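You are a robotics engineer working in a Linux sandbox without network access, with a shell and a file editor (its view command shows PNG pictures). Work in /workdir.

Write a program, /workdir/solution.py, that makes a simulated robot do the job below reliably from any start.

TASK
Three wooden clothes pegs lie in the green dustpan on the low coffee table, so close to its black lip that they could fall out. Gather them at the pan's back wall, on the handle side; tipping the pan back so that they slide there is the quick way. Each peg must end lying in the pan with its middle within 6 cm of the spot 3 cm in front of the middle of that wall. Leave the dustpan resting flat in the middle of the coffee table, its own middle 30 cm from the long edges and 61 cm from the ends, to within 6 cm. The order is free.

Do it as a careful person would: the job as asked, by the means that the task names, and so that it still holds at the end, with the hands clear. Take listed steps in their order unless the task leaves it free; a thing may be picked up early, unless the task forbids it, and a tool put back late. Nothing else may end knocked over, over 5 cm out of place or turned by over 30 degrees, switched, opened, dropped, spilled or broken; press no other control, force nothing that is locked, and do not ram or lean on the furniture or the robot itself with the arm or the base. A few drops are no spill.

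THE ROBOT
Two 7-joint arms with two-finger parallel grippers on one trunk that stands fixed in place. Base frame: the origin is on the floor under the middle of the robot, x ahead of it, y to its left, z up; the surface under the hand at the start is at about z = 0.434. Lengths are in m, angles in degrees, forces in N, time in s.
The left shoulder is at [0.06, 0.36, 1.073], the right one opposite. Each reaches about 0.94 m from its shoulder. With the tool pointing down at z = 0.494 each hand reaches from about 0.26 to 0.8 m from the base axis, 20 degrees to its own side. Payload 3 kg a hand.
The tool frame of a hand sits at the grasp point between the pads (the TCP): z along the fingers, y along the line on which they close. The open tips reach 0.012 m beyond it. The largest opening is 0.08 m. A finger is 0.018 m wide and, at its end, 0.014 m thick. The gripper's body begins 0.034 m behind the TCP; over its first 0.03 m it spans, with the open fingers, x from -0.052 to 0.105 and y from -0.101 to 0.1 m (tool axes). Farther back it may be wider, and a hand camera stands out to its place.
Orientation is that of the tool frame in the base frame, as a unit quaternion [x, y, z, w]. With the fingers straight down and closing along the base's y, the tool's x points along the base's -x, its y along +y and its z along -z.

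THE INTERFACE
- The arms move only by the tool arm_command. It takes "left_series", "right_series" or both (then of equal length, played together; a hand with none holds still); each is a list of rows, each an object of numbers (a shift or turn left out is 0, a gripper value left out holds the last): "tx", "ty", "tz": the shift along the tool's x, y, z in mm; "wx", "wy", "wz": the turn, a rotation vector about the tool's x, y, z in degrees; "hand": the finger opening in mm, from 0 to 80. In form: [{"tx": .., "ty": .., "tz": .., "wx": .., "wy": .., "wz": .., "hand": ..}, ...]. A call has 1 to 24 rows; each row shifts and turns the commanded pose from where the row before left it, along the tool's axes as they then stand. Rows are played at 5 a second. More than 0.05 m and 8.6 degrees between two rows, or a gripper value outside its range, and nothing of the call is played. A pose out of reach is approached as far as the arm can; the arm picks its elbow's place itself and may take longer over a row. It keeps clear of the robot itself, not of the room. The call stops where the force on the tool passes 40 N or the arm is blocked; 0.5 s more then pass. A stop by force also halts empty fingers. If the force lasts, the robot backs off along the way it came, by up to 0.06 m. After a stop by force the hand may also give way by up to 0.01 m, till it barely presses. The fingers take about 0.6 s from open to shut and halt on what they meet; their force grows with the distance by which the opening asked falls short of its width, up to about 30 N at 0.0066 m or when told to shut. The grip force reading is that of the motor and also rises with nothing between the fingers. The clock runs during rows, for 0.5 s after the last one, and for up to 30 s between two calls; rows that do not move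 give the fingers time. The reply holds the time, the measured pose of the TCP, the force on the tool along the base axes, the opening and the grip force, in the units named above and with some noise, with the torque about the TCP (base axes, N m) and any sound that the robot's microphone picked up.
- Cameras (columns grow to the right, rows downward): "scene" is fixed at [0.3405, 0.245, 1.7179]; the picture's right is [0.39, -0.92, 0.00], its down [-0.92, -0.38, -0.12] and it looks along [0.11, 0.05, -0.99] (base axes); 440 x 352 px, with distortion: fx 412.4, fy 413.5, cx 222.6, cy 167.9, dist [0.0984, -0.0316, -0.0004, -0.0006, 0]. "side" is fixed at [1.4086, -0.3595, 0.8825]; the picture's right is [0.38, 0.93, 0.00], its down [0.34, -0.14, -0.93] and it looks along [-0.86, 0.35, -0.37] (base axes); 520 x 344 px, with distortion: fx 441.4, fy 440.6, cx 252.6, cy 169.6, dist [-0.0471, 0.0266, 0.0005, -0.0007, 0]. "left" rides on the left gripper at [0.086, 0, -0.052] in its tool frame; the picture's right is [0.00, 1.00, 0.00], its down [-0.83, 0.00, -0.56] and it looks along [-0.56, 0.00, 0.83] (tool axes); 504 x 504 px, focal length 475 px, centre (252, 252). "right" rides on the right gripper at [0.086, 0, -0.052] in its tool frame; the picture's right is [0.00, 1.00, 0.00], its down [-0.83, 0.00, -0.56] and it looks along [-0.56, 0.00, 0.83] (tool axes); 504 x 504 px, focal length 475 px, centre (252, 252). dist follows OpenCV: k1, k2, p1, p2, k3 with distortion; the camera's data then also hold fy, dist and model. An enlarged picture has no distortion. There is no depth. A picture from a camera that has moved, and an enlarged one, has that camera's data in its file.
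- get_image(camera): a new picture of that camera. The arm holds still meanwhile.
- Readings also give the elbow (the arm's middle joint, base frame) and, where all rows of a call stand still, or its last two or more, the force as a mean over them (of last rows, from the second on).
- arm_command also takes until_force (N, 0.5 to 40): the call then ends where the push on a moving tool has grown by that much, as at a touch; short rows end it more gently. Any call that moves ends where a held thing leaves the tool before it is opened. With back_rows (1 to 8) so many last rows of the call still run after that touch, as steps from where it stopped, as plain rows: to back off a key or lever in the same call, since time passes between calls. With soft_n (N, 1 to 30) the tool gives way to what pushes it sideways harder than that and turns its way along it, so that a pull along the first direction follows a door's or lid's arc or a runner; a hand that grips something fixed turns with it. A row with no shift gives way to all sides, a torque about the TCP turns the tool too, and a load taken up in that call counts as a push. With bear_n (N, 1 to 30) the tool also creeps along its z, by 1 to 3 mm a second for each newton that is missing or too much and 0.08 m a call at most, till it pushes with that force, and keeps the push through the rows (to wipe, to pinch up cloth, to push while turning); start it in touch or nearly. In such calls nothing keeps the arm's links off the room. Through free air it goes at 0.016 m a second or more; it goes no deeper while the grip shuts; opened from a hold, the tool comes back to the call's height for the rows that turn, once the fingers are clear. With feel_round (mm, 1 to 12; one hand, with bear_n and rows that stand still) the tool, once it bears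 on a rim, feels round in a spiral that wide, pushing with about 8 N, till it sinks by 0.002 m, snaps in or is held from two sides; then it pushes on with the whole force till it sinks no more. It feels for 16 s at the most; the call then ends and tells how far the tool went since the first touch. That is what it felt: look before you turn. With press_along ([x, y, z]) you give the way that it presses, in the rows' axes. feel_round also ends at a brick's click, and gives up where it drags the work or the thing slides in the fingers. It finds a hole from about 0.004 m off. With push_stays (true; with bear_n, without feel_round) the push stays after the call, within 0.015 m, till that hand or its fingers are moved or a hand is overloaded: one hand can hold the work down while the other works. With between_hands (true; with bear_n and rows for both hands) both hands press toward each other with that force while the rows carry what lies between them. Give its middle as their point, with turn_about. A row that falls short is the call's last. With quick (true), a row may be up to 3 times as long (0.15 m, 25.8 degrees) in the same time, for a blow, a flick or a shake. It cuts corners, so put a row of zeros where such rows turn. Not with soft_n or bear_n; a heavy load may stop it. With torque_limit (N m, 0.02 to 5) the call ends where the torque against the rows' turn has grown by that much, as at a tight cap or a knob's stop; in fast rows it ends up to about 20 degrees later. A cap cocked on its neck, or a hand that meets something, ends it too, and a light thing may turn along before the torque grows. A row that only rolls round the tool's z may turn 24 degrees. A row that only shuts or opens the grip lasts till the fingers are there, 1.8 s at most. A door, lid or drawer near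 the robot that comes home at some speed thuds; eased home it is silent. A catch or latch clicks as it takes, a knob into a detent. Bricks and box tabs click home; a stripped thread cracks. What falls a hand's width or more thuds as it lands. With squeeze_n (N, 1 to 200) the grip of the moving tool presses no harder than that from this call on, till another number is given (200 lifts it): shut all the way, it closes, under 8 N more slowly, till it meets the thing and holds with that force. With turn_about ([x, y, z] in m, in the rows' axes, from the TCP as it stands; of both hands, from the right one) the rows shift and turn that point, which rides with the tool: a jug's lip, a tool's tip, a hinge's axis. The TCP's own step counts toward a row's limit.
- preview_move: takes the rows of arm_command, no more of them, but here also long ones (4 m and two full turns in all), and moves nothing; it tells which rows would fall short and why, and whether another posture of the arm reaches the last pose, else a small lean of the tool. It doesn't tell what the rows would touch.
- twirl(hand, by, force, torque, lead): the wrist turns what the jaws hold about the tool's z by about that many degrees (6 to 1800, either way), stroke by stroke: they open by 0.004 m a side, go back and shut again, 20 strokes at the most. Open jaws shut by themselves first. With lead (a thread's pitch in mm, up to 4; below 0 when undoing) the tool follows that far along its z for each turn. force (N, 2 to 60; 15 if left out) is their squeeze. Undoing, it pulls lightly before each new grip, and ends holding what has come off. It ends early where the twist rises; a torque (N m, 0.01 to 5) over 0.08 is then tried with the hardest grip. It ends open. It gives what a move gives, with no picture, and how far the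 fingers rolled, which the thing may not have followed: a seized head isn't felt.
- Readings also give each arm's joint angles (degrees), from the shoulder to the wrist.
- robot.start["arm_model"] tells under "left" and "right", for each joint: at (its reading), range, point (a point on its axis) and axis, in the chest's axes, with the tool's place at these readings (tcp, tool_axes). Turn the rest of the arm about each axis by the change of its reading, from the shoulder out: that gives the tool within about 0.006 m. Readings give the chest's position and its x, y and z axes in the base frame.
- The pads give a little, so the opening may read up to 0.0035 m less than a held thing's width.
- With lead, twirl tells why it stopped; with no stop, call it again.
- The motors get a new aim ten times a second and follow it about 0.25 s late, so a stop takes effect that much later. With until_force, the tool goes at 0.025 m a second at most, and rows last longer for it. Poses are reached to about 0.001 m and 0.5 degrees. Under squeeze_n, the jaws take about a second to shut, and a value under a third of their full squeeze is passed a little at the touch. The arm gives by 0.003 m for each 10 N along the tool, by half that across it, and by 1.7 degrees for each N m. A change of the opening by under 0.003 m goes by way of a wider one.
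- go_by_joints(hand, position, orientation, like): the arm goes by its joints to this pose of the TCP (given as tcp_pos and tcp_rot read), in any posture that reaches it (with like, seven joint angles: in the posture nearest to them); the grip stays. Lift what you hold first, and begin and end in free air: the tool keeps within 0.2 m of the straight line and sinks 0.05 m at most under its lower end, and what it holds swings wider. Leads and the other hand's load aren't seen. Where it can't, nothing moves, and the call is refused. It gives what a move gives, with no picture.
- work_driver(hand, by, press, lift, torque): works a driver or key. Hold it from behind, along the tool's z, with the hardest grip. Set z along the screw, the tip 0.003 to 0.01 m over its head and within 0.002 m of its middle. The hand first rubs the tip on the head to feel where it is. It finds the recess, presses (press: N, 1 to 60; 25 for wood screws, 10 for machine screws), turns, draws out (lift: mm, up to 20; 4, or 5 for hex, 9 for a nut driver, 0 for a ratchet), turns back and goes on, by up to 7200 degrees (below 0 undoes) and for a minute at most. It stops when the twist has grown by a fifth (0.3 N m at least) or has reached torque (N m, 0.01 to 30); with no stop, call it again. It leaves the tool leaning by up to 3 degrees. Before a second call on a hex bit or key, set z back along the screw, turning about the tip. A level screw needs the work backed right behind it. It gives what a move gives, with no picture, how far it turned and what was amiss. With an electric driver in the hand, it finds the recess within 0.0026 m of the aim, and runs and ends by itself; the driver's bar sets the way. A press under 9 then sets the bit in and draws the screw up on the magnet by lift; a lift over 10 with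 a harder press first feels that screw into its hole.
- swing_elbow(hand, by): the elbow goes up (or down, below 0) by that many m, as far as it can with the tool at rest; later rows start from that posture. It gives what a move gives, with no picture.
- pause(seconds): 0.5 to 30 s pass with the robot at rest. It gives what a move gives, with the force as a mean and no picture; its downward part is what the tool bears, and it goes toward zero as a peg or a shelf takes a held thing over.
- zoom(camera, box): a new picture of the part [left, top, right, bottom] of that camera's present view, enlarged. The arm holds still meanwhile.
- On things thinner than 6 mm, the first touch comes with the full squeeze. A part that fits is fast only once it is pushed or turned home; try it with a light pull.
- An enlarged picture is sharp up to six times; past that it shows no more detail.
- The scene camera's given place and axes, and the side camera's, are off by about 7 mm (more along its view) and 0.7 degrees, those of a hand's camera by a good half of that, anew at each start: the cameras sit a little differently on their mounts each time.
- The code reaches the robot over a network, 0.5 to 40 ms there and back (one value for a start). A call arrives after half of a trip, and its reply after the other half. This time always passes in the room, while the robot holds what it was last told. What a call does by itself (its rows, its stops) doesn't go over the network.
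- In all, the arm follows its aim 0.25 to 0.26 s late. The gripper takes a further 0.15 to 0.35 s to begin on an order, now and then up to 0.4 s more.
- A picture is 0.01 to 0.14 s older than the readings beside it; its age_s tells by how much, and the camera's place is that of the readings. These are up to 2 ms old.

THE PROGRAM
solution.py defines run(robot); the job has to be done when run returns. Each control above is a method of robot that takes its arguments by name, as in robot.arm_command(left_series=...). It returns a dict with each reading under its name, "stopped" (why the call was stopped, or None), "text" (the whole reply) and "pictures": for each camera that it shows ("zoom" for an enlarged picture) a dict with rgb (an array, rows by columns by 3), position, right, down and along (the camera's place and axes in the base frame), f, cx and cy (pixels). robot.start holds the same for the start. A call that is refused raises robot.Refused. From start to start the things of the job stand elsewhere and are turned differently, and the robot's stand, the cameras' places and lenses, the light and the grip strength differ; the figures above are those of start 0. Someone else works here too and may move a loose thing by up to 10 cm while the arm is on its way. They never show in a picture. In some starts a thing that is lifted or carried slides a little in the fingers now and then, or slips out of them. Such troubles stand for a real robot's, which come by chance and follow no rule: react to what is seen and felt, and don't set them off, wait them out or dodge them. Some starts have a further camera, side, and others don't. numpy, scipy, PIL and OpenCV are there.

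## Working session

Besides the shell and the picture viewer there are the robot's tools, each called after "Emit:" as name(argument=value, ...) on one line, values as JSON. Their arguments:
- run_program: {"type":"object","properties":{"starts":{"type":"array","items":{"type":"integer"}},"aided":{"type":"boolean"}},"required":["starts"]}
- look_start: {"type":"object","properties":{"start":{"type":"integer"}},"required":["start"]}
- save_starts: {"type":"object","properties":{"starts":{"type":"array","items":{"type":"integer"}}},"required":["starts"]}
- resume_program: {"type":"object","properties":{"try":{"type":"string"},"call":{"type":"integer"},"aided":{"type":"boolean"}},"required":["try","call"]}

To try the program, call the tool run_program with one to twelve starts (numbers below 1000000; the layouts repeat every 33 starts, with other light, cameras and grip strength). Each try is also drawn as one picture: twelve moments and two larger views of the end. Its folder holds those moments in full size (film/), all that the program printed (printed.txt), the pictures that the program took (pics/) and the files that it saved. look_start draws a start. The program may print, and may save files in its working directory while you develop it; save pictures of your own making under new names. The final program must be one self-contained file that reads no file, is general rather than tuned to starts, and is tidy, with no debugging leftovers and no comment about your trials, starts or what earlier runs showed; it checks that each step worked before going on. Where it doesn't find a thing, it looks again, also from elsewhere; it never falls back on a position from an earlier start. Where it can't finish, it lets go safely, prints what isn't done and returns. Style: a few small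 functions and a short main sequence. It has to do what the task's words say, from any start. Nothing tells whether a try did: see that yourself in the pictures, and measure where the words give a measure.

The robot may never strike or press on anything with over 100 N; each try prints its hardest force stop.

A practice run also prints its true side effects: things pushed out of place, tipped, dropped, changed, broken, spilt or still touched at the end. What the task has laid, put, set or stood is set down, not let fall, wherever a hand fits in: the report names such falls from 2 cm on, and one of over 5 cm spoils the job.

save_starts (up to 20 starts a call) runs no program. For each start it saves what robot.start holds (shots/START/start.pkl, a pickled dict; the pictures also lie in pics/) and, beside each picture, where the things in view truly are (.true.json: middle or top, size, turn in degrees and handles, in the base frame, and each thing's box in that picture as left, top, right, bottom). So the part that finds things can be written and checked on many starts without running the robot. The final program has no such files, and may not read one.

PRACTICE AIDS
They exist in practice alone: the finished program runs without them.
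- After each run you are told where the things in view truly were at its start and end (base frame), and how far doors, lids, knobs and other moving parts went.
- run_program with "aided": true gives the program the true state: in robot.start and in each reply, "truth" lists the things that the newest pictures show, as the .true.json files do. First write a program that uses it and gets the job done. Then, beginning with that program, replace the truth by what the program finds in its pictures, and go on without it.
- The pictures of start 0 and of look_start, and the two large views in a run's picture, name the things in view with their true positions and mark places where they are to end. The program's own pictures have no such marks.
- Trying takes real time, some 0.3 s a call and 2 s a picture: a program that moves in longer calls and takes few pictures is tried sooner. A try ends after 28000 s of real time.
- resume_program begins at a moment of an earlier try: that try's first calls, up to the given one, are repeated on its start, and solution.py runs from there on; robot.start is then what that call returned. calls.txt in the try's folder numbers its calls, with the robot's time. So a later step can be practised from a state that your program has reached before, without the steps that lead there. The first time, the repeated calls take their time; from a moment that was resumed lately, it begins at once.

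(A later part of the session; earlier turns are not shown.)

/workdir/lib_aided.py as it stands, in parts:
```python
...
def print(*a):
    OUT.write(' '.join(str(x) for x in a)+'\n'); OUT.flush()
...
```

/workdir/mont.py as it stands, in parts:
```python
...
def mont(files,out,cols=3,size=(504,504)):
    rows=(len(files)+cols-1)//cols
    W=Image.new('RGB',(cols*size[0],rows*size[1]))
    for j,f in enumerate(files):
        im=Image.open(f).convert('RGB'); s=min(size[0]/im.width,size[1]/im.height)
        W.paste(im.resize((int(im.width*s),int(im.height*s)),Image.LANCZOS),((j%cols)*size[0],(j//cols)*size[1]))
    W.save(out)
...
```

View /workdir/pics/m.png

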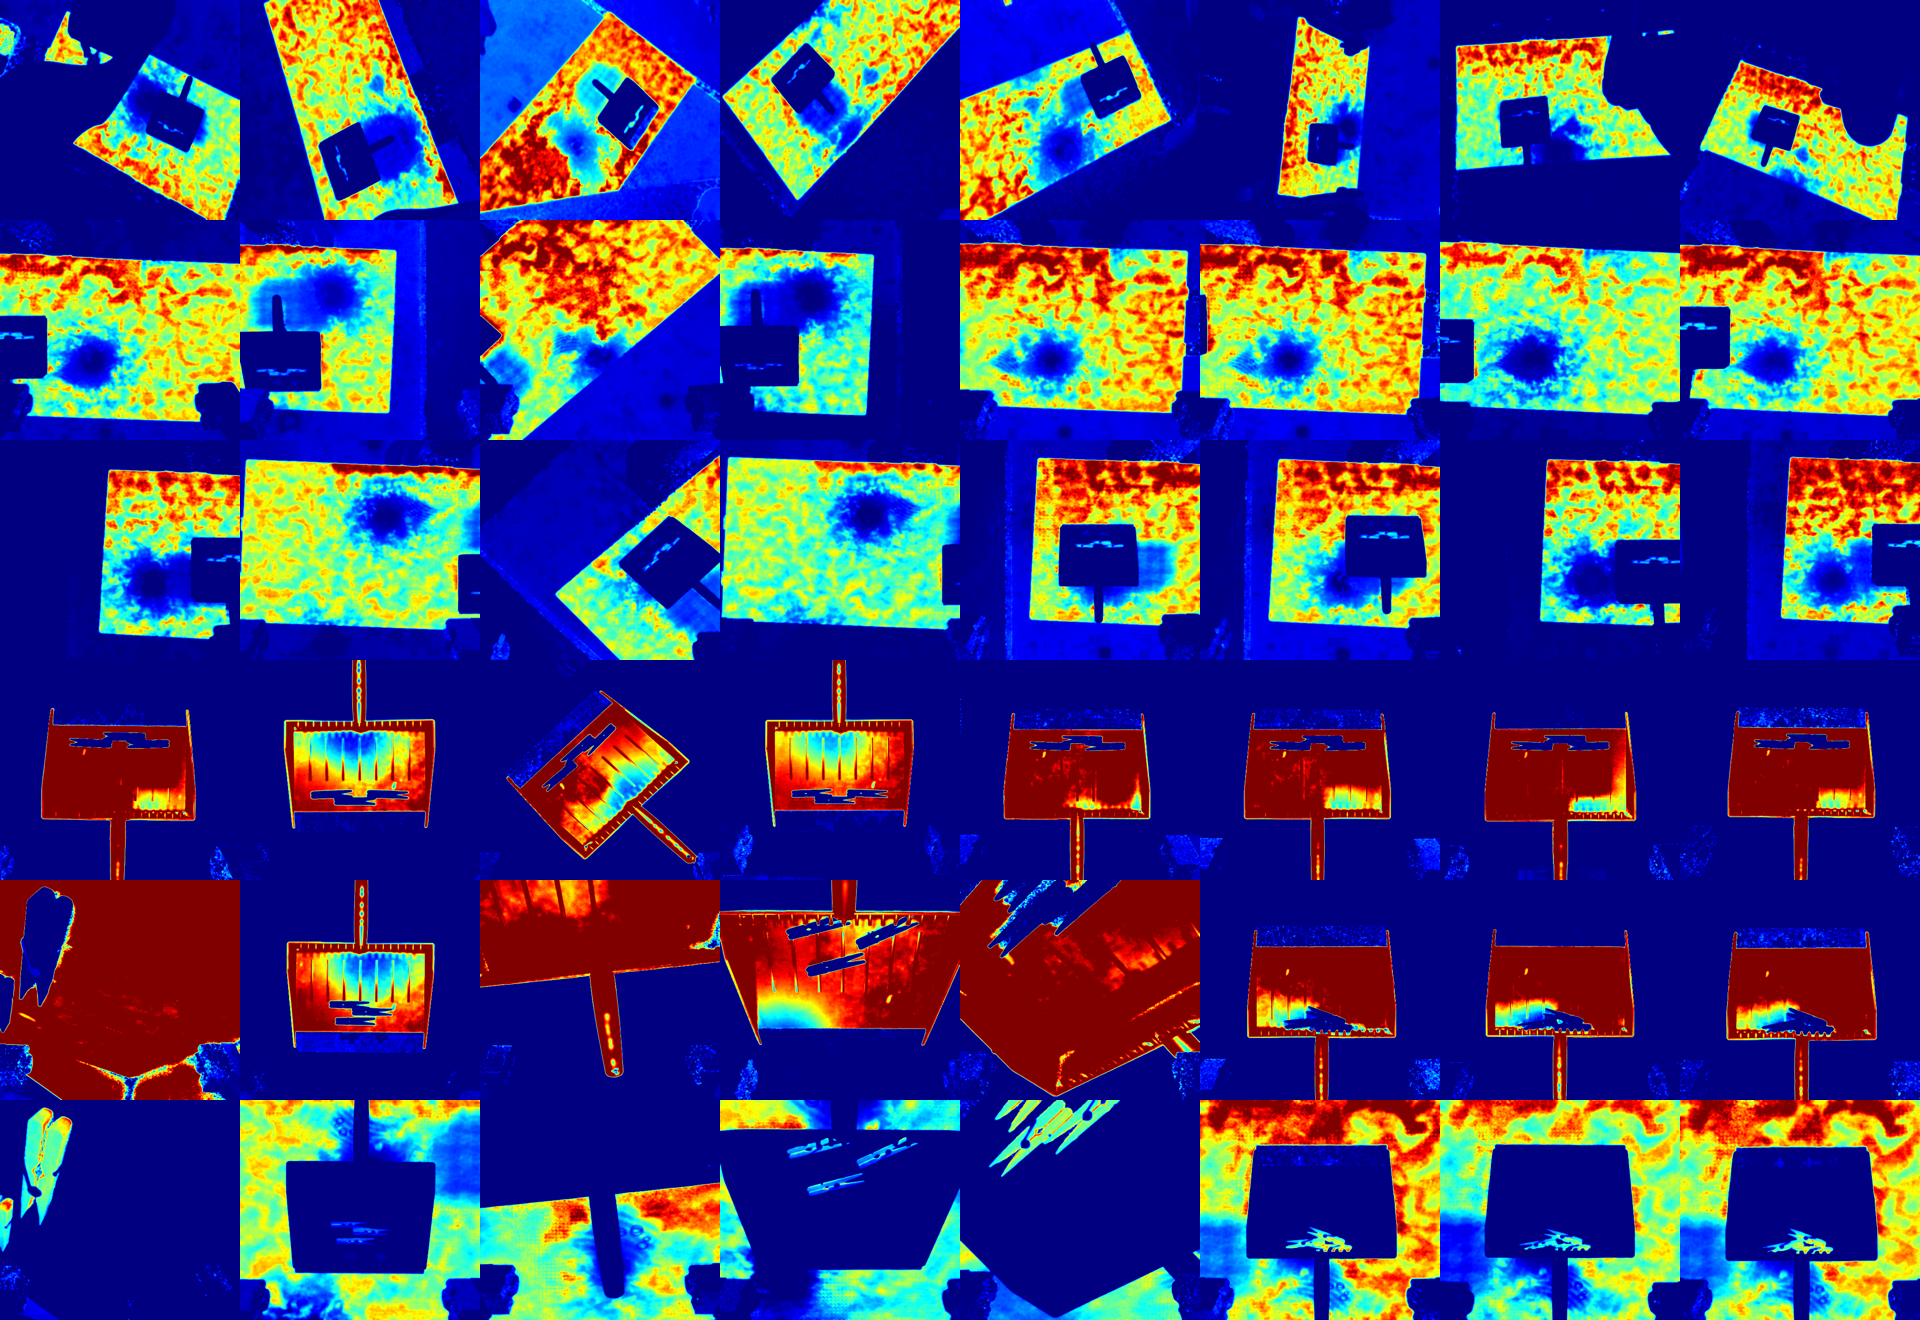

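```bash
cd /workdir; cat > vis.py <<'E'
import cv2
import numpy as np
from scipy.optimize import minimize
from scipy.spatial.transform import Rotation

TABLE_Z = 0.434
TABLE_SIZE = (1.22, 0.60)
HALF_WIDTH = 0.1225
PEG_SIZE = (0.072, 0.012)
def turn(axis, degrees):
    return Rotation.from_euler(axis, degrees, degrees=True)

def both_sides(outline):
    return outline + [(u, -v, h) for u, v, h in outline]

# green convex parts
PAN_PARTS = [np.array(both_sides(p)) for p in (
    [(-0.166, 0.1225, 0.004), (-0.166, 0.1225, 0.014), (-0.045, 0.1225, 0.050), (0.005, 0.1225, 0.050), (0.005, 0.1225, 0)],
    [(0.0, 0.010, 0.043), (0.04, 0.012, 0.047), (0.10, 0.012, 0.053), (0.132, 0.008, 0.056)])]

def in_base(pan, points):
    return turn("z", pan[3]).apply(points) + pan[:3]

def project(pic, points):
    d = (points - pic["position"]) @ np.array([pic["right"], pic["down"], pic["along"]]).T
    xy = d[..., :2] / np.maximum(d[..., 2:], 1e-3)
    k1, k2 = pic.get("dist", (0, 0))[:2]
    r2 = np.minimum((xy ** 2).sum(-1, keepdims=True), 1.0)
    return xy * (1 + k1 * r2 + k2 * r2 ** 2) * (pic["f"], pic.get("fy", pic["f"])) + (pic["cx"], pic["cy"])

def colours(pic):
    r, g, b = cv2.GaussianBlur(pic["rgb"].astype(np.float32), (0, 0), 0.8).transpose(2, 0, 1)
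    return (r - g) / (r + g + 6), (g - np.maximum(r, b)) / (g + 6)

def sample(pic, image, points):
    px = project(pic, points).astype(np.float32)
    return cv2.remap(image.astype(np.float32), px - 0.5, None, cv2.INTER_LINEAR, borderValue=0)

def grid(us, vs, h):
    u, v = np.meshgrid(us, vs, indexing="ij")
    return np.stack([u, v, np.full_like(u, h)], -1)

def find_table(pics):
    us = np.arange(-1.1, 1.1, 0.01)
    cells = grid(us + 0.5, us, TABLE_Z)
    votes = []
    for pic in pics:
        red, green = colours(pic)
        votes.append(sample(pic, np.where((red > 0.15) | (green > 0.25) & (red < -0.2) & False, 1, -1), cells))
    votes = np.array(votes)
    evidence = np.where(votes.max(0) > 0, 1, 0.5 * votes.min(0)).astype(np.float32)
    best = (-np.inf,)
    for yaw in range(0, 180, 1):
        a = np.radians(yaw)
        box = cv2.boxPoints(((70, 70), (TABLE_SIZE[1] * 100 - 1, TABLE_SIZE[0] * 100 - 1), -yaw))
        kernel = cv2.fillConvexPoly(np.zeros((141, 141), np.float32), np.int32(box * 16), 1, shift=4)
        score = cv2.filter2D(evidence, -1, kernel / kernel.sum(), borderType=cv2.BORDER_CONSTANT)
        if score.max() > best[0]:
            best = score.max(), score, yaw
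    top, score, yaw = best
    near = cells[score > top - 0.008]
    return near.mean(0), yaw, top, np.ptp(near, axis=0).max(), evidence

def pan_mask(pic):
    mask = (colours(pic)[1] > 0.17).astype(np.uint8)
    mask = cv2.morphologyEx(mask, cv2.MORPH_OPEN, np.ones((5, 5)))
    outlines = cv2.findContours(mask, cv2.RETR_EXTERNAL, cv2.CHAIN_APPROX_SIMPLE)[0]
    if not outlines: return mask
    return cv2.drawContours(np.zeros_like(mask), [max(outlines, key=cv2.contourArea)], 0, 1, -1)

def drawn_pan(pic, pan):
    image = np.zeros(pic["rgb"].shape[:2], np.uint8)
    for part in PAN_PARTS:
        px = np.clip(project(pic, in_base(pan, part)) - 0.5, -4000, 4000)
        cv2.fillConvexPoly(image, cv2.convexHull(np.int32(px * 16)), 1, shift=4)
    return image

def fit_pan(pic, guess=None, free_z=True):
    mask = pan_mask(pic)
    def misfit(pan):
        drawn = drawn_pan(pic, pan)
        return cv2.countNonZero(drawn ^ mask) / max(cv2.countNonZero(drawn | mask), 1)
    if guess is None:
        cells = grid(np.arange(-0.2, 1.2, 0.005), np.arange(-0.9, 0.9, 0.005), TABLE_Z + 0.025)
        middle = cells[sample(pic, mask, cells) > 0.5].mean(0)
        guess = min((np.r_[middle + turn("z", a).apply([0.072, 0, -0.025]), a] for a in range(0, 360, 6)), key=misfit)
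    for scale in (1, 0.3):
        steps = scale * np.diag([0.01, 0.01, 0.01, 3])
        fit = minimize(misfit, guess, method="Nelder-Mead", options=dict(initial_simplex=guess + np.vstack([np.zeros(4), steps]), xatol=1, fatol=1e-4))
        guess = fit.x
    return fit.x, 1 - fit.fun
E
cat > evalvis.py <<'E'
import pickle,glob,sys,time,numpy as np
from vis import *
def truth(t):
    pan=[x for x in t if x['name']=='dustpan' and 'centre' in x][0]
    T=turn('z',pan['yaw']+180); o=np.array(pan['centre'])+T.apply([0.039,0,-0.032])
    return np.r_[o,(pan['yaw']+360)%360-180],[np.r_[T.inv().apply(np.array(x['centre'])-o)[:2],(x['yaw']-pan['yaw'])%180] for x in t if x['name']=='clothes peg']
if __name__=='__main__':
  for f in sorted(glob.glob('runs/00[78]*/log.pkl')):
    L=pickle.load(open(f,'rb'))
    tab=[x for x in L[0]['truth'] if x['name']=='coffee table'][0]
    t=time.time(); c,yaw,top,spread,ev=find_table([l['pic'] for l in L[:3]])
    print(f,'table',np.round((c-tab['top'])*1000),yaw,tab['yaw'],round(top,2),round(spread,2),round(time.time()-t,1))
    for l in L[3:6]+L[6:7]:
        if l['tag'].startswith('look'):
            tp,_=truth(l['truth']); t=time.time()
            p,q=fit_pan(l['pic']); d=p-tp; d[3]=(d[3]+180)%360-180
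            print('    ',l['tag'],l['cam'],np.round(d*[1000,1000,1000,1],1),round(q,3),round(time.time()-t,1))
E
python3 evalvis.py
```

```text
runs/007_start4/log.pkl table [  2. -11.   0.] 87 87.0 0.76 0.02 3.5
     look right [ 0.7  3.  -5.7 -0. ] 0.983 0.1
     look left [ 2.1 -2.1 -2.  -0.3] 0.979 0.1
     look90 left [ 0.6  0.4 -3.8 -0.3] 0.979 0.1
runs/008_start0/log.pkl table [-13.  -1.   0.] 88 87.0 0.66 0.02 3.4
     look right [ 1.2 -2.9  9.7 -0.3] 0.983 0.1
     look left [-4.7 -5.2 -7.6  0.2] 0.976 0.1
     look90 left [ 7.5 -5.6 -7.9  0.3] 0.977 0.1
runs/008_start13/log.pkl table [-2. -4.  0.] 88 -93.0 0.74 0.01 3.3
     look left [-6.3  1.4  2.7  0.1] 0.974 0.1
     look right [ 1.8 -3.9 -4.   0.1] 0.98 0.1
     look90 right [ 2.1  3.9 -2.9  0.3] 0.98 0.1
runs/008_start2/log.pkl table [  3. -22.   0.] 132 132.0 0.73 0.02 3.4
     look right [7.6 1.3 1.5 0.3] 0.978 0.1
     look left [-5.   1.6 -6.8  0.3] 0.974 0.1
     look90 left [-3.3 -4.4 -7.3  0.3] 0.972 0.1
runs/008_start23/log.pkl table [-6. -1.  0.] 87 -93.0 0.73 0.02 3.4
     look left [-3.4 -1.6 -6.2  0.4] 0.981 0.1
     look right [-1.4  6.1  2.   0.4] 0.982 0.1
     look90 right [-6.4 -0.9  2.2  0.4] 0.982 0.1
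runs/008_start24/log.pkl table [-0. -1.  0.] 87 87.0 0.78 0.02 3.4
     look right [ 1.1 -2.2 -5.1  0.1] 0.984 0.1
     look left [-1.8  4.7  0.1  0.2] 0.977 0.1
     look90 left [-5.  -2.1 -1.4 -0.1] 0.979 0.1
runs/008_start3/log.pkl table [ 2. -1.  0.] 88 87.0 0.8 0.02 3.5
     look right [ 3.4 -1.7 -2.1 -0.3] 0.981 0.1
     look left [ 2.1  3.3 -3.8 -0.1] 0.981 0.1
     look90 left [ 0.1  3.7 -3.5  0.1] 0.982 0.1
runs/008_start31/log.pkl table [-6. -9.  0.] 87 87.0 0.72 0.04 4.0
     look right [4.6 1.6 1.1 0.3] 0.984 0.1
     look left [ 4.4  1.4 -1.6 -0.2] 0.982 0.1
     look90 left [ 0.8  5.5 -1.9  0. ] 0.982 0.2
runs/008_start5/log.pkl table [2. 4. 0.] 87 87.0 0.8 0.01 3.9
     look right [-1.7  2.9 -5.  -0.2] 0.983 0.2
     look left [ 5.6 -0.6  0.9  0.1] 0.978 0.2
     look90 left [ 0.2  3.7 -0.9 -0.1] 0.978 0.2
runs/008_start7/log.pkl table [-1.  4.  0.] 132 132.0 0.64 0.02 4.6
     look right [ 2.4 -4.  -6.9 -0.3] 0.961 0.2
     look left [-2.5  0.7 -0.4  0. ] 0.98 0.2
     look90 left [-0.8 -2.7 -0.1  0.1] 0.975 0.2
runs/008_start9/log.pkl table [-3.  4.  0.] 88 87.0 0.78 0.01 3.9
     look right [ 6.3  0.8 -8.1  0.2] 0.983 0.1
     look left [ 0.6 -1.5 -1.2 -0.6] 0.981 0.1
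     look90 left [ 0.7 -2.3 -1.9 -0.7] 0.981 0.2
```

```bash
cd /workdir && ls && cat lib_aided.py && cat body_aided.py
```

```text
body_aided.py
body_prev.py
evalvis.py
feat.py
kin.py
lib_aided.py
mont.py
pics
runs
shots
solution.py
start0
summ.py
summ2.py
tri.py
vis.py
import numpy as np
from scipy.spatial.transform import Rotation as Rot
TZ=0.434
DOWN=Rot.from_quat([0,1,0,0])
def rz(a): return Rot.from_euler('z',a,degrees=True)
def ry(a): return Rot.from_euler('y',a,degrees=True)
SIDE={'left':1,'right':-1}
class Bot:
    def __init__(s,robot): s.robot=robot; s.r=robot.start
    def pose(s,h): return np.array(s.r[h+'_tcp_pos']),Rot.from_quat(s.r[h+'_tcp_rot'])
    def rows(s,h,way,step=0.04,turn=8):
        p0,R0=s.pose(h); rows=[]
        for p,R in way:
            rv=(R0.inv()*R).as_rotvec()
            n=int(max(np.linalg.norm(p-p0)/step,np.degrees(np.linalg.norm(rv))/turn))+1
            for i in range(n):
                Ri=R0*Rot.from_rotvec(rv*i/n)
                t=Ri.inv().apply((p-p0)/n)*1000; w=np.degrees(rv/n)
                rows.append(dict(tx=t[0],ty=t[1],tz=t[2],wx=w[0],wy=w[1],wz=w[2]))
            p0,R0=p,R
        return rows
    def can(s,h,way):
        t=s.robot.preview_move(**{h+'_series':s.rows(h,way,9,360)})['text']
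        print('  preview',h,t[:150])
        return 'fall short' not in t
    def move(s,h,way,step=0.04,turn=8,**k):
        rows=s.rows(h,way,step,turn)
        for i in range(0,len(rows),24):
            s.r=s.robot.arm_command(**{h+'_series':rows[i:i+24]},**k)
            if s.r['stopped']: print('STOP',s.r['stopped'][:150]);break
        p,R=s.pose(h); e=np.linalg.norm(p-way[-1][0]),np.degrees((R.inv()*way[-1][1]).magnitude())
        if e[0]>0.005 or e[1]>2: print('short',np.round(e,3))
    def grip(s,h,w,**k):
        s.r=s.robot.arm_command(**{h+'_series':[dict(hand=w)]*3},**k)
def state(r):
    t=r['truth']
    pan=[x for x in t if x['name']=='dustpan' and 'centre' in x][0]
    T=rz(pan['yaw']+180)*ry(pan['tilt'])
    o=np.array(pan['centre'])+T.apply([0.039,0,-0.032])
    pegs=[(np.round(T.inv().apply(np.array(x['centre'])-o)*1000).astype(int).tolist(),round((x['yaw']-pan['yaw'])%180)) for x in t if x['name']=='clothes peg']
    return o,(pan['yaw']+360)%360-180,pan['tilt'],pegs
import sys
OUT=open('trace.txt','w')
def print(*a):
    OUT.write(' '.join(str(x) for x in a)+'\n'); OUT.flush()
def show(b,h,tag):
    r=b.r; o,yaw,tilt,pegs=state(r)
    print(tag,r['t'],r[h+'_tcp_pos'],'F',r[h+'_contact_force'],'T',r[h+'_wrist_torque'],'w',r[h+'_grip_width'],[l for l in r['text'].split('\n') if 'sound' in l or 'hear' in l],'| pan',np.round(o,3),yaw,tilt,pegs,[round(float(np.hypot(p[0]+30,p[1])),1) for p,_ in pegs])
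import json
LOOK=DOWN*ry(34)
LOG=[]
def snap(b,cam,tag):
    r=b.robot.get_image(camera=cam)
    LOG.append(dict(tag=tag,cam=cam,truth=r['truth'],pic={k:v for k,v in r['pictures'][cam].items()},tcp=b.pose(cam) if cam in SIDE else None))
def held(o,yaw,tilt,clear,GR,G):
    T=rz(yaw)*ry(tilt)
    low=min(T.apply(q)[2] for q in [(0.003,0,0),(0.133,0,0.045)])
    return np.array([o[0],o[1],TZ])+T.apply(G)+[0,0,clear-low],T*GR
def home(h): return (np.array([0.5,0.36*SIDE[h],1.1]),LOOK)
def facing(yaw):
    return rz((yaw+90)%180-90)*DOWN
def look(b,h,tag,turn=0):
    o,yaw,_,_=state(b.r)
    cam=o+rz(yaw).apply([-0.08,0,0.42]); R=rz(turn)*LOOK
    b.move(h,[(cam-R.apply([0.086,0,-0.052]),R)]); snap(b,h,tag); show(b,h,tag)
    return state(b.r)
def pull(b,h,goal):
    o,yaw,_,_=look(b,h,'look')
    for k in range(3):
        P=rz(yaw); s=min((1,-1),key=lambda s:np.linalg.norm(o+P.apply([-0.06,0.121*s,0])-[0.06,0.36*SIDE[h],0]))
        G=P.apply([-0.06,0.121*s,0.032]); R=facing(yaw)
        b.move(h,[(o+G+[0,0,0.08],R)]); snap(b,h,'near_wall')
        o2,yaw,_,_=state(b.r)
        if np.linalg.norm(o2-o)<0.005: break
        print('MOVED',o2-o); o=o2
    b.grip(h,50)
    b.move(h,[(o+G,R)],0.005,until_force=5); show(b,h,'atwall')
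    b.grip(h,0); show(b,h,'pinch')
    b.move(h,[(o+G+[0,0,0.003],R),(goal+G+[0,0,0.003],R)],0.015); show(b,h,'pulled')
    b.move(h,[(goal+G,R)]); b.grip(h,50)
    b.move(h,[(goal+G+[0,0,0.12],R)]); b.grip(h,80); b.move(h,[home(h)])
def tidy(b,h,s,du,v):
    o,yaw,_,pegs=state(b.r); P=rz(yaw)
    q=max(pegs,key=lambda p:p[0][1]*s); q=np.array(q[0])/1000
    G=np.array([q[0],q[1]+0.022*s,0.0185]); R=rz(yaw+90*s)*DOWN
    b.move(h,[(o+P.apply(G)+[0,0,0.08],R)]); snap(b,h,'near_peg')
    b.grip(h,36)
    b.move(h,[(o+P.apply(G)+[0,0,0.02],R)]);b.move(h,[(o+P.apply(G),R)],0.003,until_force=5); show(b,h,'atpeg')
    b.grip(h,0); show(b,h,'pinchpeg')
    G1=G+[du,0,0.001]; G2=G1+[0,v*s-q[1],0]
    b.move(h,[(o+P.apply(G1),R),(o+P.apply(G2),R)],0.006)
    b.grip(h,20); b.move(h,[(o+P.apply(G2)+[0,0,0.08],R)]); show(b,h,'tidied'); b.grip(h,80)
def tip(b,h,goal):
    o,yaw,_,_=state(b.r)
    GR=ry(6)*(DOWN if abs(yaw)<100 else rz(180)*DOWN)
    p,R=held(o,yaw,0,0,GR,[0.032,0,0.034]); G=[0.016,0,0.034]
    b.move(h,[(p+[0,0,0.08],R)]); snap(b,h,'near_handle'); b.grip(h,50)
    b.move(h,[(p,R)],0.005,until_force=5)
    b.move(h,[held(o,yaw,0,0,GR,[0.010,0,0.034])],0.004); show(b,h,'braced')
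    b.grip(h,0); show(b,h,'grip'); print('   force',b.r[h+'_gripper_force'])
    p,R=b.pose(h); o=p-rz(yaw).apply(G)
    b.move(h,[held(o,yaw,8,0.01,GR,G)],0.005,2); show(b,h,'lift')
    b.move(h,[held(goal,yaw,8,0.01,GR,G)],0.015); show(b,h,'carry')
    b.move(h,[held(goal,yaw,a,0.008,GR,G) for a in (19,32)],0.01,4); show(b,h,'tilt')
    b.r=b.robot.pause(seconds=1); show(b,h,'held'); snap(b,h,'tilted')
    b.move(h,[held(goal,yaw,a,0.008,GR,G) for a in (19,0)],0.01,4); show(b,h,'level')
    b.move(h,[held(goal,yaw,0,-0.004,GR,G)],0.002,until_force=6); show(b,h,'down')
    b.grip(h,50); show(b,h,'open')
    p,R=b.pose(h); q=p+rz(yaw).apply([0.012,0,0])
    b.move(h,[(q,R),(q+[0,0,0.1],R)]); b.grip(h,80)
def run(robot):
    import pickle
    b=Bot(robot); t=b.r['truth']
    tab=np.array([x for x in t if x['name']=='coffee table'][0]['top'])
    for h in SIDE: b.move(h,[home(h)])
    for c in ('scene','left','right'): snap(b,c,'survey')
    o,yaw,_,_=state(b.r)
    goal=tab+rz(yaw).apply([0.05,0,0])
    h='left' if goal[1]>0 else 'right'; other='left' if h=='right' else 'right'
    try:
        pull(b,other,goal)
        look(b,h,'look'); look(b,h,'look90',90)
        tidy(b,h,1,0.02,0.02); tidy(b,h,-1,0.005,0.025)
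        look(b,h,'look')
        tip(b,h,goal)
        look(b,h,'look')
    finally:
        pickle.dump(LOG,open('log.pkl','wb'))
```

```bash
cd /workdir && cat vis.py && cat evalvis.py && cat body_prev.py && cat mont.py && ls runs
```

```text
import cv2
import numpy as np
from scipy.optimize import minimize
from scipy.spatial.transform import Rotation

TABLE_Z = 0.434
TABLE_SIZE = (1.22, 0.60)
HALF_WIDTH = 0.1225
PEG_SIZE = (0.072, 0.012)
def turn(axis, degrees):
    return Rotation.from_euler(axis, degrees, degrees=True)

def both_sides(outline):
    return outline + [(u, -v, h) for u, v, h in outline]

# green convex parts
PAN_PARTS = [np.array(both_sides(p)) for p in (
    [(-0.166, 0.1225, 0.004), (-0.166, 0.1225, 0.014), (-0.045, 0.1225, 0.050), (0.005, 0.1225, 0.050), (0.005, 0.1225, 0)],
    [(0.0, 0.010, 0.043), (0.04, 0.012, 0.047), (0.10, 0.012, 0.053), (0.132, 0.008, 0.056)])]

def in_base(pan, points):
    return turn("z", pan[3]).apply(points) + pan[:3]

def project(pic, points):
    d = (points - pic["position"]) @ np.array([pic["right"], pic["down"], pic["along"]]).T
    xy = d[..., :2] / np.maximum(d[..., 2:], 1e-3)
    k1, k2 = pic.get("dist", (0, 0))[:2]
    r2 = np.minimum((xy ** 2).sum(-1, keepdims=True), 1.0)
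    return xy * (1 + k1 * r2 + k2 * r2 ** 2) * (pic["f"], pic.get("fy", pic["f"])) + (pic["cx"], pic["cy"])

def colours(pic):
    r, g, b = cv2.GaussianBlur(pic["rgb"].astype(np.float32), (0, 0), 0.8).transpose(2, 0, 1)
    return (r - g) / (r + g + 6), (g - np.maximum(r, b)) / (g + 6)

def sample(pic, image, points):
    px = project(pic, points).astype(np.float32)
    return cv2.remap(image.astype(np.float32), px - 0.5, None, cv2.INTER_LINEAR, borderValue=0)

def grid(us, vs, h):
    u, v = np.meshgrid(us, vs, indexing="ij")
    return np.stack([u, v, np.full_like(u, h)], -1)

def find_table(pics):
    us = np.arange(-1.1, 1.1, 0.01)
    cells = grid(us + 0.5, us, TABLE_Z)
    votes = []
    for pic in pics:
        red, green = colours(pic)
        votes.append(sample(pic, np.where((red > 0.15) | (green > 0.25) & (red < -0.2) & False, 1, -1), cells))
    votes = np.array(votes)
    evidence = np.where(votes.max(0) > 0, 1, 0.5 * votes.min(0)).astype(np.float32)
    best = (-np.inf,)
    for yaw in range(0, 180, 1):
        a = np.radians(yaw)
        box = cv2.boxPoints(((70, 70), (TABLE_SIZE[1] * 100 - 1, TABLE_SIZE[0] * 100 - 1), -yaw))
        kernel = cv2.fillConvexPoly(np.zeros((141, 141), np.float32), np.int32(box * 16), 1, shift=4)
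        score = cv2.filter2D(evidence, -1, kernel / kernel.sum(), borderType=cv2.BORDER_CONSTANT)
        if score.max() > best[0]:
            best = score.max(), score, yaw
    top, score, yaw = best
    near = cells[score > top - 0.008]
    return near.mean(0), yaw, top, np.ptp(near, axis=0).max(), evidence

def pan_mask(pic):
    mask = (colours(pic)[1] > 0.17).astype(np.uint8)
    mask = cv2.morphologyEx(mask, cv2.MORPH_OPEN, np.ones((5, 5)))
    outlines = cv2.findContours(mask, cv2.RETR_EXTERNAL, cv2.CHAIN_APPROX_SIMPLE)[0]
    if not outlines: return mask
    return cv2.drawContours(np.zeros_like(mask), [max(outlines, key=cv2.contourArea)], 0, 1, -1)

def drawn_pan(pic, pan):
    image = np.zeros(pic["rgb"].shape[:2], np.uint8)
    for part in PAN_PARTS:
        px = np.clip(project(pic, in_base(pan, part)) - 0.5, -4000, 4000)
        cv2.fillConvexPoly(image, cv2.convexHull(np.int32(px * 16)), 1, shift=4)
    return image

def fit_pan(pic, guess=None, free_z=True):
    mask = pan_mask(pic)
    def misfit(pan):
        drawn = drawn_pan(pic, pan)
        return cv2.countNonZero(drawn ^ mask) / max(cv2.countNonZero(drawn | mask), 1)
    if guess is None:
        cells = grid(np.arange(-0.2, 1.2, 0.005), np.arange(-0.9, 0.9, 0.005), TABLE_Z + 0.025)
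        middle = cells[sample(pic, mask, cells) > 0.5].mean(0)
        guess = min((np.r_[middle + turn("z", a).apply([0.072, 0, -0.025]), a] for a in range(0, 360, 6)), key=misfit)
    for scale in (1, 0.3):
        steps = scale * np.diag([0.01, 0.01, 0.01, 3])
        fit = minimize(misfit, guess, method="Nelder-Mead", options=dict(initial_simplex=guess + np.vstack([np.zeros(4), steps]), xatol=1, fatol=1e-4))
        guess = fit.x
    return fit.x, 1 - fit.fun
import pickle,glob,sys,time,numpy as np
from vis import *
def truth(t):
    pan=[x for x in t if x['name']=='dustpan' and 'centre' in x][0]
    T=turn('z',pan['yaw']+180); o=np.array(pan['centre'])+T.apply([0.039,0,-0.032])
    return np.r_[o,(pan['yaw']+360)%360-180],[np.r_[T.inv().apply(np.array(x['centre'])-o)[:2],(x['yaw']-pan['yaw'])%180] for x in t if x['name']=='clothes peg']
if __name__=='__main__':
  for f in sorted(glob.glob('runs/00[78]*/log.pkl')):
    L=pickle.load(open(f,'rb'))
    tab=[x for x in L[0]['truth'] if x['name']=='coffee table'][0]
    t=time.time(); c,yaw,top,spread,ev=find_table([l['pic'] for l in L[:3]])
    print(f,'table',np.round((c-tab['top'])*1000),yaw,tab['yaw'],round(top,2),round(spread,2),round(time.time()-t,1))
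    for l in L[3:6]+L[6:7]:
        if l['tag'].startswith('look'):
            tp,_=truth(l['truth']); t=time.time()
            p,q=fit_pan(l['pic']); d=p-tp; d[3]=(d[3]+180)%360-180
            print('    ',l['tag'],l['cam'],np.round(d*[1000,1000,1000,1],1),round(q,3),round(time.time()-t,1))
LOOK=DOWN*ry(34)
def held(o,yaw,tilt,clear,GR,G=(0.016,0,0.034)):
    T=rz(yaw)*ry(tilt)
    low=min(T.apply(q)[2] for q in [(0.003,0,0),(0.133,0,0.045)])
    return np.array([o[0],o[1],TZ])+T.apply(G)+[0,0,clear-low],T*GR
def home(h): return (np.array([0.5,0.36*SIDE[h],1.1]),LOOK)
def go(b,h,p,R):
    q1=np.degrees(np.arctan2(0.36-SIDE[h]*p[1],p[0]-0.06))
    try:
        b.r=b.robot.go_by_joints(hand=h,position=list(p),orientation=list(R.as_quat()),like=[q1,30,0,110,0,60,q1])
        print('go',h,b.r['t'],b.r[h+'_joint angles'],np.round(b.pose(h)[0]-p,4),b.r['stopped'])
    except b.robot.Refused as e: print('refused',e)
def run(robot):
    b=Bot(robot)
    for h in SIDE: go(b,h,*home(h))
    for h in SIDE:
      for name,tab,yaw in [('f1a',(.448,.191),0),('f1b',(.498,.091),0),('f1c',(.498,.191),0),('f2a',(.429,.134),45),('f2b',(.429,.204),45),('f3',(.452,-.141),180)]:
        if h=='right' and name!='f3': continue
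        P=rz(yaw); o=np.array([*tab,.434])+P.apply([.05,0,0])
        go(b,h,o+P.apply([-0.08,0,0.42])-LOOK.apply([0.086,0,-0.052]),LOOK)
        for flip in (0,180):
          GR=ry(6)*rz(flip)*DOWN
          p,R=held(o,yaw,0,0,GR)
          for shift in (0,-0.05) if yaw<100 else (0,0.05):
            res=[]
            for turn in (0,-30,30,-60,60):
                g=np.array([*tab,.434])+rz(yaw+turn).apply([.05,0,0]); t=g+[shift,0,0]
                mid=rz(-90*SIDE[h])*DOWN if abs((yaw+flip)%360-180)<50 else R
                way=[(p+[0,0,.15],mid),(p+[0,0,.08],R),(p,R),held(o,yaw,8,.01,GR),held(t,yaw+turn,8,.01,GR),held(t,yaw+turn,19,.01,GR),held(t,yaw+turn,36,.01,GR),held(g,yaw+turn,8,.01,GR),held(g,yaw+turn,0,-.005,GR)]
                tx=robot.preview_move(**{h+'_series':b.rows(h,way,9,360)})['text']
                res.append(f'{turn}:'+('ok' if 'fall short' not in tx else tx.split('short: ')[1][:42]))
            print(name,h,'flip',flip,'shift',shift,' | '.join(res))
      go(b,h,*home(h))
import sys,glob
from PIL import Image
def mont(files,out,cols=3,size=(504,504)):
    rows=(len(files)+cols-1)//cols
    W=Image.new('RGB',(cols*size[0],rows*size[1]))
    for j,f in enumerate(files):
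        im=Image.open(f).convert('RGB'); s=min(size[0]/im.width,size[1]/im.height)
        W.paste(im.resize((int(im.width*s),int(im.height*s)),Image.LANCZOS),((j%cols)*size[0],(j//cols)*size[1]))
    W.save(out)
if __name__=='__main__':
    mont(sys.argv[3:],sys.argv[1],int(sys.argv[2]))
003_start0
004_start0
005_start1
005_start13
005_start2
005_start4
006_start4
007_start4
008_start0
008_start13
008_start2
008_start23
008_start24
008_start3
008_start31
008_start5
008_start7
008_start9
009_start1
```

```bash
cd /workdir && python3 - <<'E'
import pickle,glob
from PIL import Image
import numpy as np
fs=[]
for f in ['runs/007_start4','runs/008_start13','runs/008_start9']:
    L=pickle.load(open(f+'/log.pkl','rb'))
    print(f,[(l['tag'],l['cam']) for l in L])
    for i,l in enumerate(L):
        if i>=3 and f!='runs/008_start9':
            n=f'/tmp/{f[5:]}_{i}.png'; Image.fromarray(l['pic']['rgb']).save(n); fs.append(n)
from mont import mont
mont(fs,'/tmp/m.png',5,(360,360))
E
cat runs/007_start4/trace.txt; cat runs/007_start4/printed.txt | head -30; ls runs/007_start4
```

```text
runs/007_start4 [('survey', 'scene'), ('survey', 'left'), ('survey', 'right'), ('look', 'right'), ('near_wall', 'right'), ('look', 'left'), ('look90', 'left'), ('near_peg', 'left'), ('near_peg', 'left'), ('look', 'left'), ('near_handle', 'left'), ('tilted', 'left'), ('look', 'left')]
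runs/008_start13 [('survey', 'scene'), ('survey', 'left'), ('survey', 'right'), ('look', 'left'), ('near_wall', 'left'), ('look', 'right'), ('look90', 'right'), ('near_peg', 'right'), ('near_peg', 'right'), ('look', 'right'), ('near_handle', 'right'), ('tilted', 'right'), ('look', 'right')]
runs/008_start9 [('survey', 'scene'), ('survey', 'left'), ('survey', 'right'), ('look', 'right'), ('near_wall', 'right'), ('look', 'left'), ('look90', 'left'), ('near_peg', 'left'), ('near_peg', 'left'), ('look', 'left'), ('near_handle', 'left'), ('tilted', 'left'), ('look', 'left')]
look 8.0 [0.5363, -0.1031, 0.7632] F [-0.2, -0.4, -0.9] T [0.03, -0.01, 0.02] w 0.0799 [] | pan [ 0.577 -0.102  0.434] 0.0 0 [([-131, -50, 9], 88), ([-144, 9, 9], 90), ([-131, 50, 9], 92)] [112.7, 114.4, 112.7]
atwall 15.6 [0.5188, -0.2235, 0.4659] F [-0.4, 0.6, 0.0] T [-0.01, 0.01, 0.0] w 0.0499 [] | pan [ 0.577 -0.102  0.434] 0.0 0 [([-131, -50, 9], 88), ([-144, 9, 9], 90), ([-131, 50, 9], 92)] [112.7, 114.4, 112.7]
pinch 17.4 [0.5185, -0.2234, 0.4658] F [-1.3, -0.8, -0.1] T [0.02, -0.22, -0.03] w 0.0031 [] | pan [ 0.577 -0.102  0.434] 0.0 0 [([-131, -50, 9], 88), ([-144, 9, 9], 90), ([-131, 50, 9], 92)] [112.7, 114.4, 112.7]
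pulled 22.4 [0.4371, 0.07, 0.4679] F [0.2, 0.0, -2.3] T [-0.25, -0.07, 0.01] w 0.0031 [] | pan [0.495 0.191 0.435] 0.0 1 [([-131, -50, 7], 88), ([-144, 9, 6], 90), ([-130, 50, 6], 92)] [112.7, 114.4, 111.8]
look 34.0 [0.4604, 0.1932, 0.7589] F [0.0, -1.1, 0.9] T [-0.01, 0.03, 0.03] w 0.0799 [] | pan [0.497 0.192 0.434] 0.0 0 [([-131, -50, 9], 88), ([-145, 9, 9], 90), ([-131, 50, 9], 92)] [112.7, 115.4, 112.7]
look90 37.0 [0.4173, 0.2336, 0.7651] F [0.0, -0.3, 0.0] T [0.01, 0.04, -0.02] w 0.0799 [] | pan [0.497 0.192 0.434] 0.0 0 [([-131, -50, 9], 88), ([-145, 9, 9], 90), ([-131, 50, 9], 92)] [112.7, 115.4, 112.7]
atpeg 43.4 [0.3658, 0.2638, 0.4535] F [-0.5, -0.2, -0.6] T [-0.01, -0.01, -0.02] w 0.0355 [] | pan [0.497 0.192 0.434] 0.0 0 [([-131, -50, 9], 88), ([-145, 9, 9], 90), ([-131, 50, 9], 92)] [112.7, 115.4, 112.7]
pinchpeg 45.1 [0.3658, 0.2639, 0.4535] F [0.6, -0.1, 0.1] T [-0.01, -0.03, -0.01] w 0.0114 [] | pan [0.497 0.192 0.434] 0.0 0 [([-131, -50, 9], 88), ([-145, 9, 9], 90), ([-131, 50, 9], 91)] [112.7, 115.4, 112.7]
tidied 50.2 [0.3859, 0.2329, 0.5328] F [-0.2, -0.5, -0.4] T [0.01, 0.01, 0.01] w 0.0202 [] | pan [0.497 0.192 0.434] 0.0 0 [([-131, -50, 9], 88), ([-145, 9, 9], 90), ([-110, 20, 9], 90)] [112.7, 115.4, 82.5]
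atpeg 61.5 [0.3657, 0.1199, 0.452] F [0.8, 0.5, -0.2] T [-0.05, 0.0, -0.03] w 0.036 [] | pan [0.497 0.192 0.434] 0.0 0 [([-131, -50, 9], 88), ([-145, 9, 9], 90), ([-110, 20, 9], 90)] [112.7, 115.4, 82.5]
pinchpeg 63.0 [0.3658, 0.1199, 0.4521] F [-0.8, 0.2, 0.9] T [0.02, 0.01, 0.05] w 0.0116 [] | pan [0.497 0.192 0.434] 0.0 0 [([-131, -50, 9], 90), ([-145, 9, 9], 90), ([-110, 20, 9], 90)] [112.7, 115.4, 82.5]
tidied 67.1 [0.3709, 0.145, 0.5338] F [0.6, 0.7, -0.3] T [0.02, 0.01, -0.01] w 0.0198 [] | pan [0.497 0.192 0.434] 0.0 0 [([-125, -24, 9], 90), ([-145, 9, 9], 90), ([-110, 20, 9], 90)] [98.0, 115.4, 82.5]
look 71.9 [0.4596, 0.1934, 0.7622] F [0.7, -0.2, -0.7] T [0.01, -0.02, -0.01] w 0.0802 [] | pan [0.497 0.192 0.434] 0.0 0 [([-125, -24, 9], 90), ([-145, 9, 9], 90), ([-110, 20, 9], 90)] [98.0, 115.4, 82.5]
braced 80.8 [0.5067, 0.1912, 0.4681] F [0.2, 0.7, -0.4] T [0.03, -0.04, -0.01] w 0.0501 [] | pan [0.49  0.192 0.434] 0.0 0 [([-124, -24, 9], 90), ([-144, 9, 9], 90), ([-109, 20, 9], 90)] [97.0, 114.4, 81.5]
grip 82.5 [0.5059, 0.1916, 0.468] F [0.3, -0.2, 0.5] T [0.14, 0.15, 0.09] w 0.022 [] | pan [0.49  0.191 0.434] 0.0 0 [([-125, -24, 9], 90), ([-144, 9, 9], 90), ([-109, 21, 9], 90)] [98.0, 114.4, 81.7]
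   force 22.4
lift 84.0 [0.5107, 0.192, 0.4758] F [-0.2, 0.7, -1.9] T [-0.02, -0.26, 0.01] w 0.022 [] | pan [0.491 0.192 0.443] 0.0 7 [([-125, -24, 9], 90), ([-144, 9, 10], 90), ([-110, 20, 9], 90)] [98.0, 114.4, 82.5]
carry 84.7 [0.5194, 0.1909, 0.4756] F [-0.4, -0.2, -3.2] T [-0.03, -0.29, 0.02] w 0.022 [] | pan [0.499 0.191 0.443] 0.0 7 [([-125, -24, 10], 90), ([-144, 9, 10], 90), ([-109, 20, 9], 90)] [98.0, 114.4, 81.5]
tilt 86.6 [0.529, 0.1908, 0.4944] F [-0.3, 0.2, -3.3] T [0.0, -0.22, 0.01] w 0.022 [] | pan [0.497 0.191 0.473] 0.0 31 [([-16, -23, 9], 90), ([-27, 11, 9], 79), ([-3, 21, 8], 90)] [26.9, 11.4, 34.2]
held 88.1 [0.5291, 0.1906, 0.4944] F [0.4, -0.2, -2.2] T [0.02, -0.23, -0.04] w 0.022 [] | pan [0.498 0.191 0.473] 0.0 31 [([-16, -23, 9], 90), ([-28, 11, 8], 79), ([-3, 21, 8], 90)] [26.9, 11.2, 34.2]
level 90.6 [0.5154, 0.1907, 0.4778] F [-1.2, 0.2, -2.5] T [-0.01, -0.28, -0.01] w 0.022 [] | pan [0.498 0.191 0.442] 0.0 1 [([-15, -23, 9], 89), ([-27, 11, 8], 77), ([-3, 21, 9], 90)] [27.5, 11.4, 34.2]
STOP stopped in row 7 (left hand): the force on the tool changed by as much as was asked; the commanded pose now lies on the row's line, as far along as th
down 92.5 [0.514, 0.1919, 0.4685] F [-0.1, -0.5, -1.0] T [0.06, 0.17, 0.09] w 0.022 [] | pan [0.497 0.192 0.434] 0.0 0 [([-15, -23, 9], 90), ([-27, 11, 9], 78), ([-3, 21, 8], 90)] [27.5, 11.4, 34.2]
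open 94.0 [0.5132, 0.192, 0.4684] F [1.2, -0.2, 0.0] T [0.03, 0.0, 0.0] w 0.0501 [] | pan [0.497 0.191 0.434] 0.0 0 [([-16, -23, 8], 89), ([-27, 12, 8], 78), ([-3, 22, 8], 90)] [26.9, 12.4, 34.8]
look 98.5 [0.461, 0.1906, 0.7615] F [0.0, -0.4, 0.0] T [0.03, -0.05, -0.01] w 0.0799 [] | pan [0.497 0.191 0.434] 0.0 0 [([-16, -23, 8], 89), ([-27, 12, 8], 78), ([-3, 22, 8], 90)] [26.9, 12.4, 34.8]
calls.txt
film
film.png
log.pkl
pics
printed.txt
solution.pycat: runs/007_start4/trace.txt: No such file or directory
```

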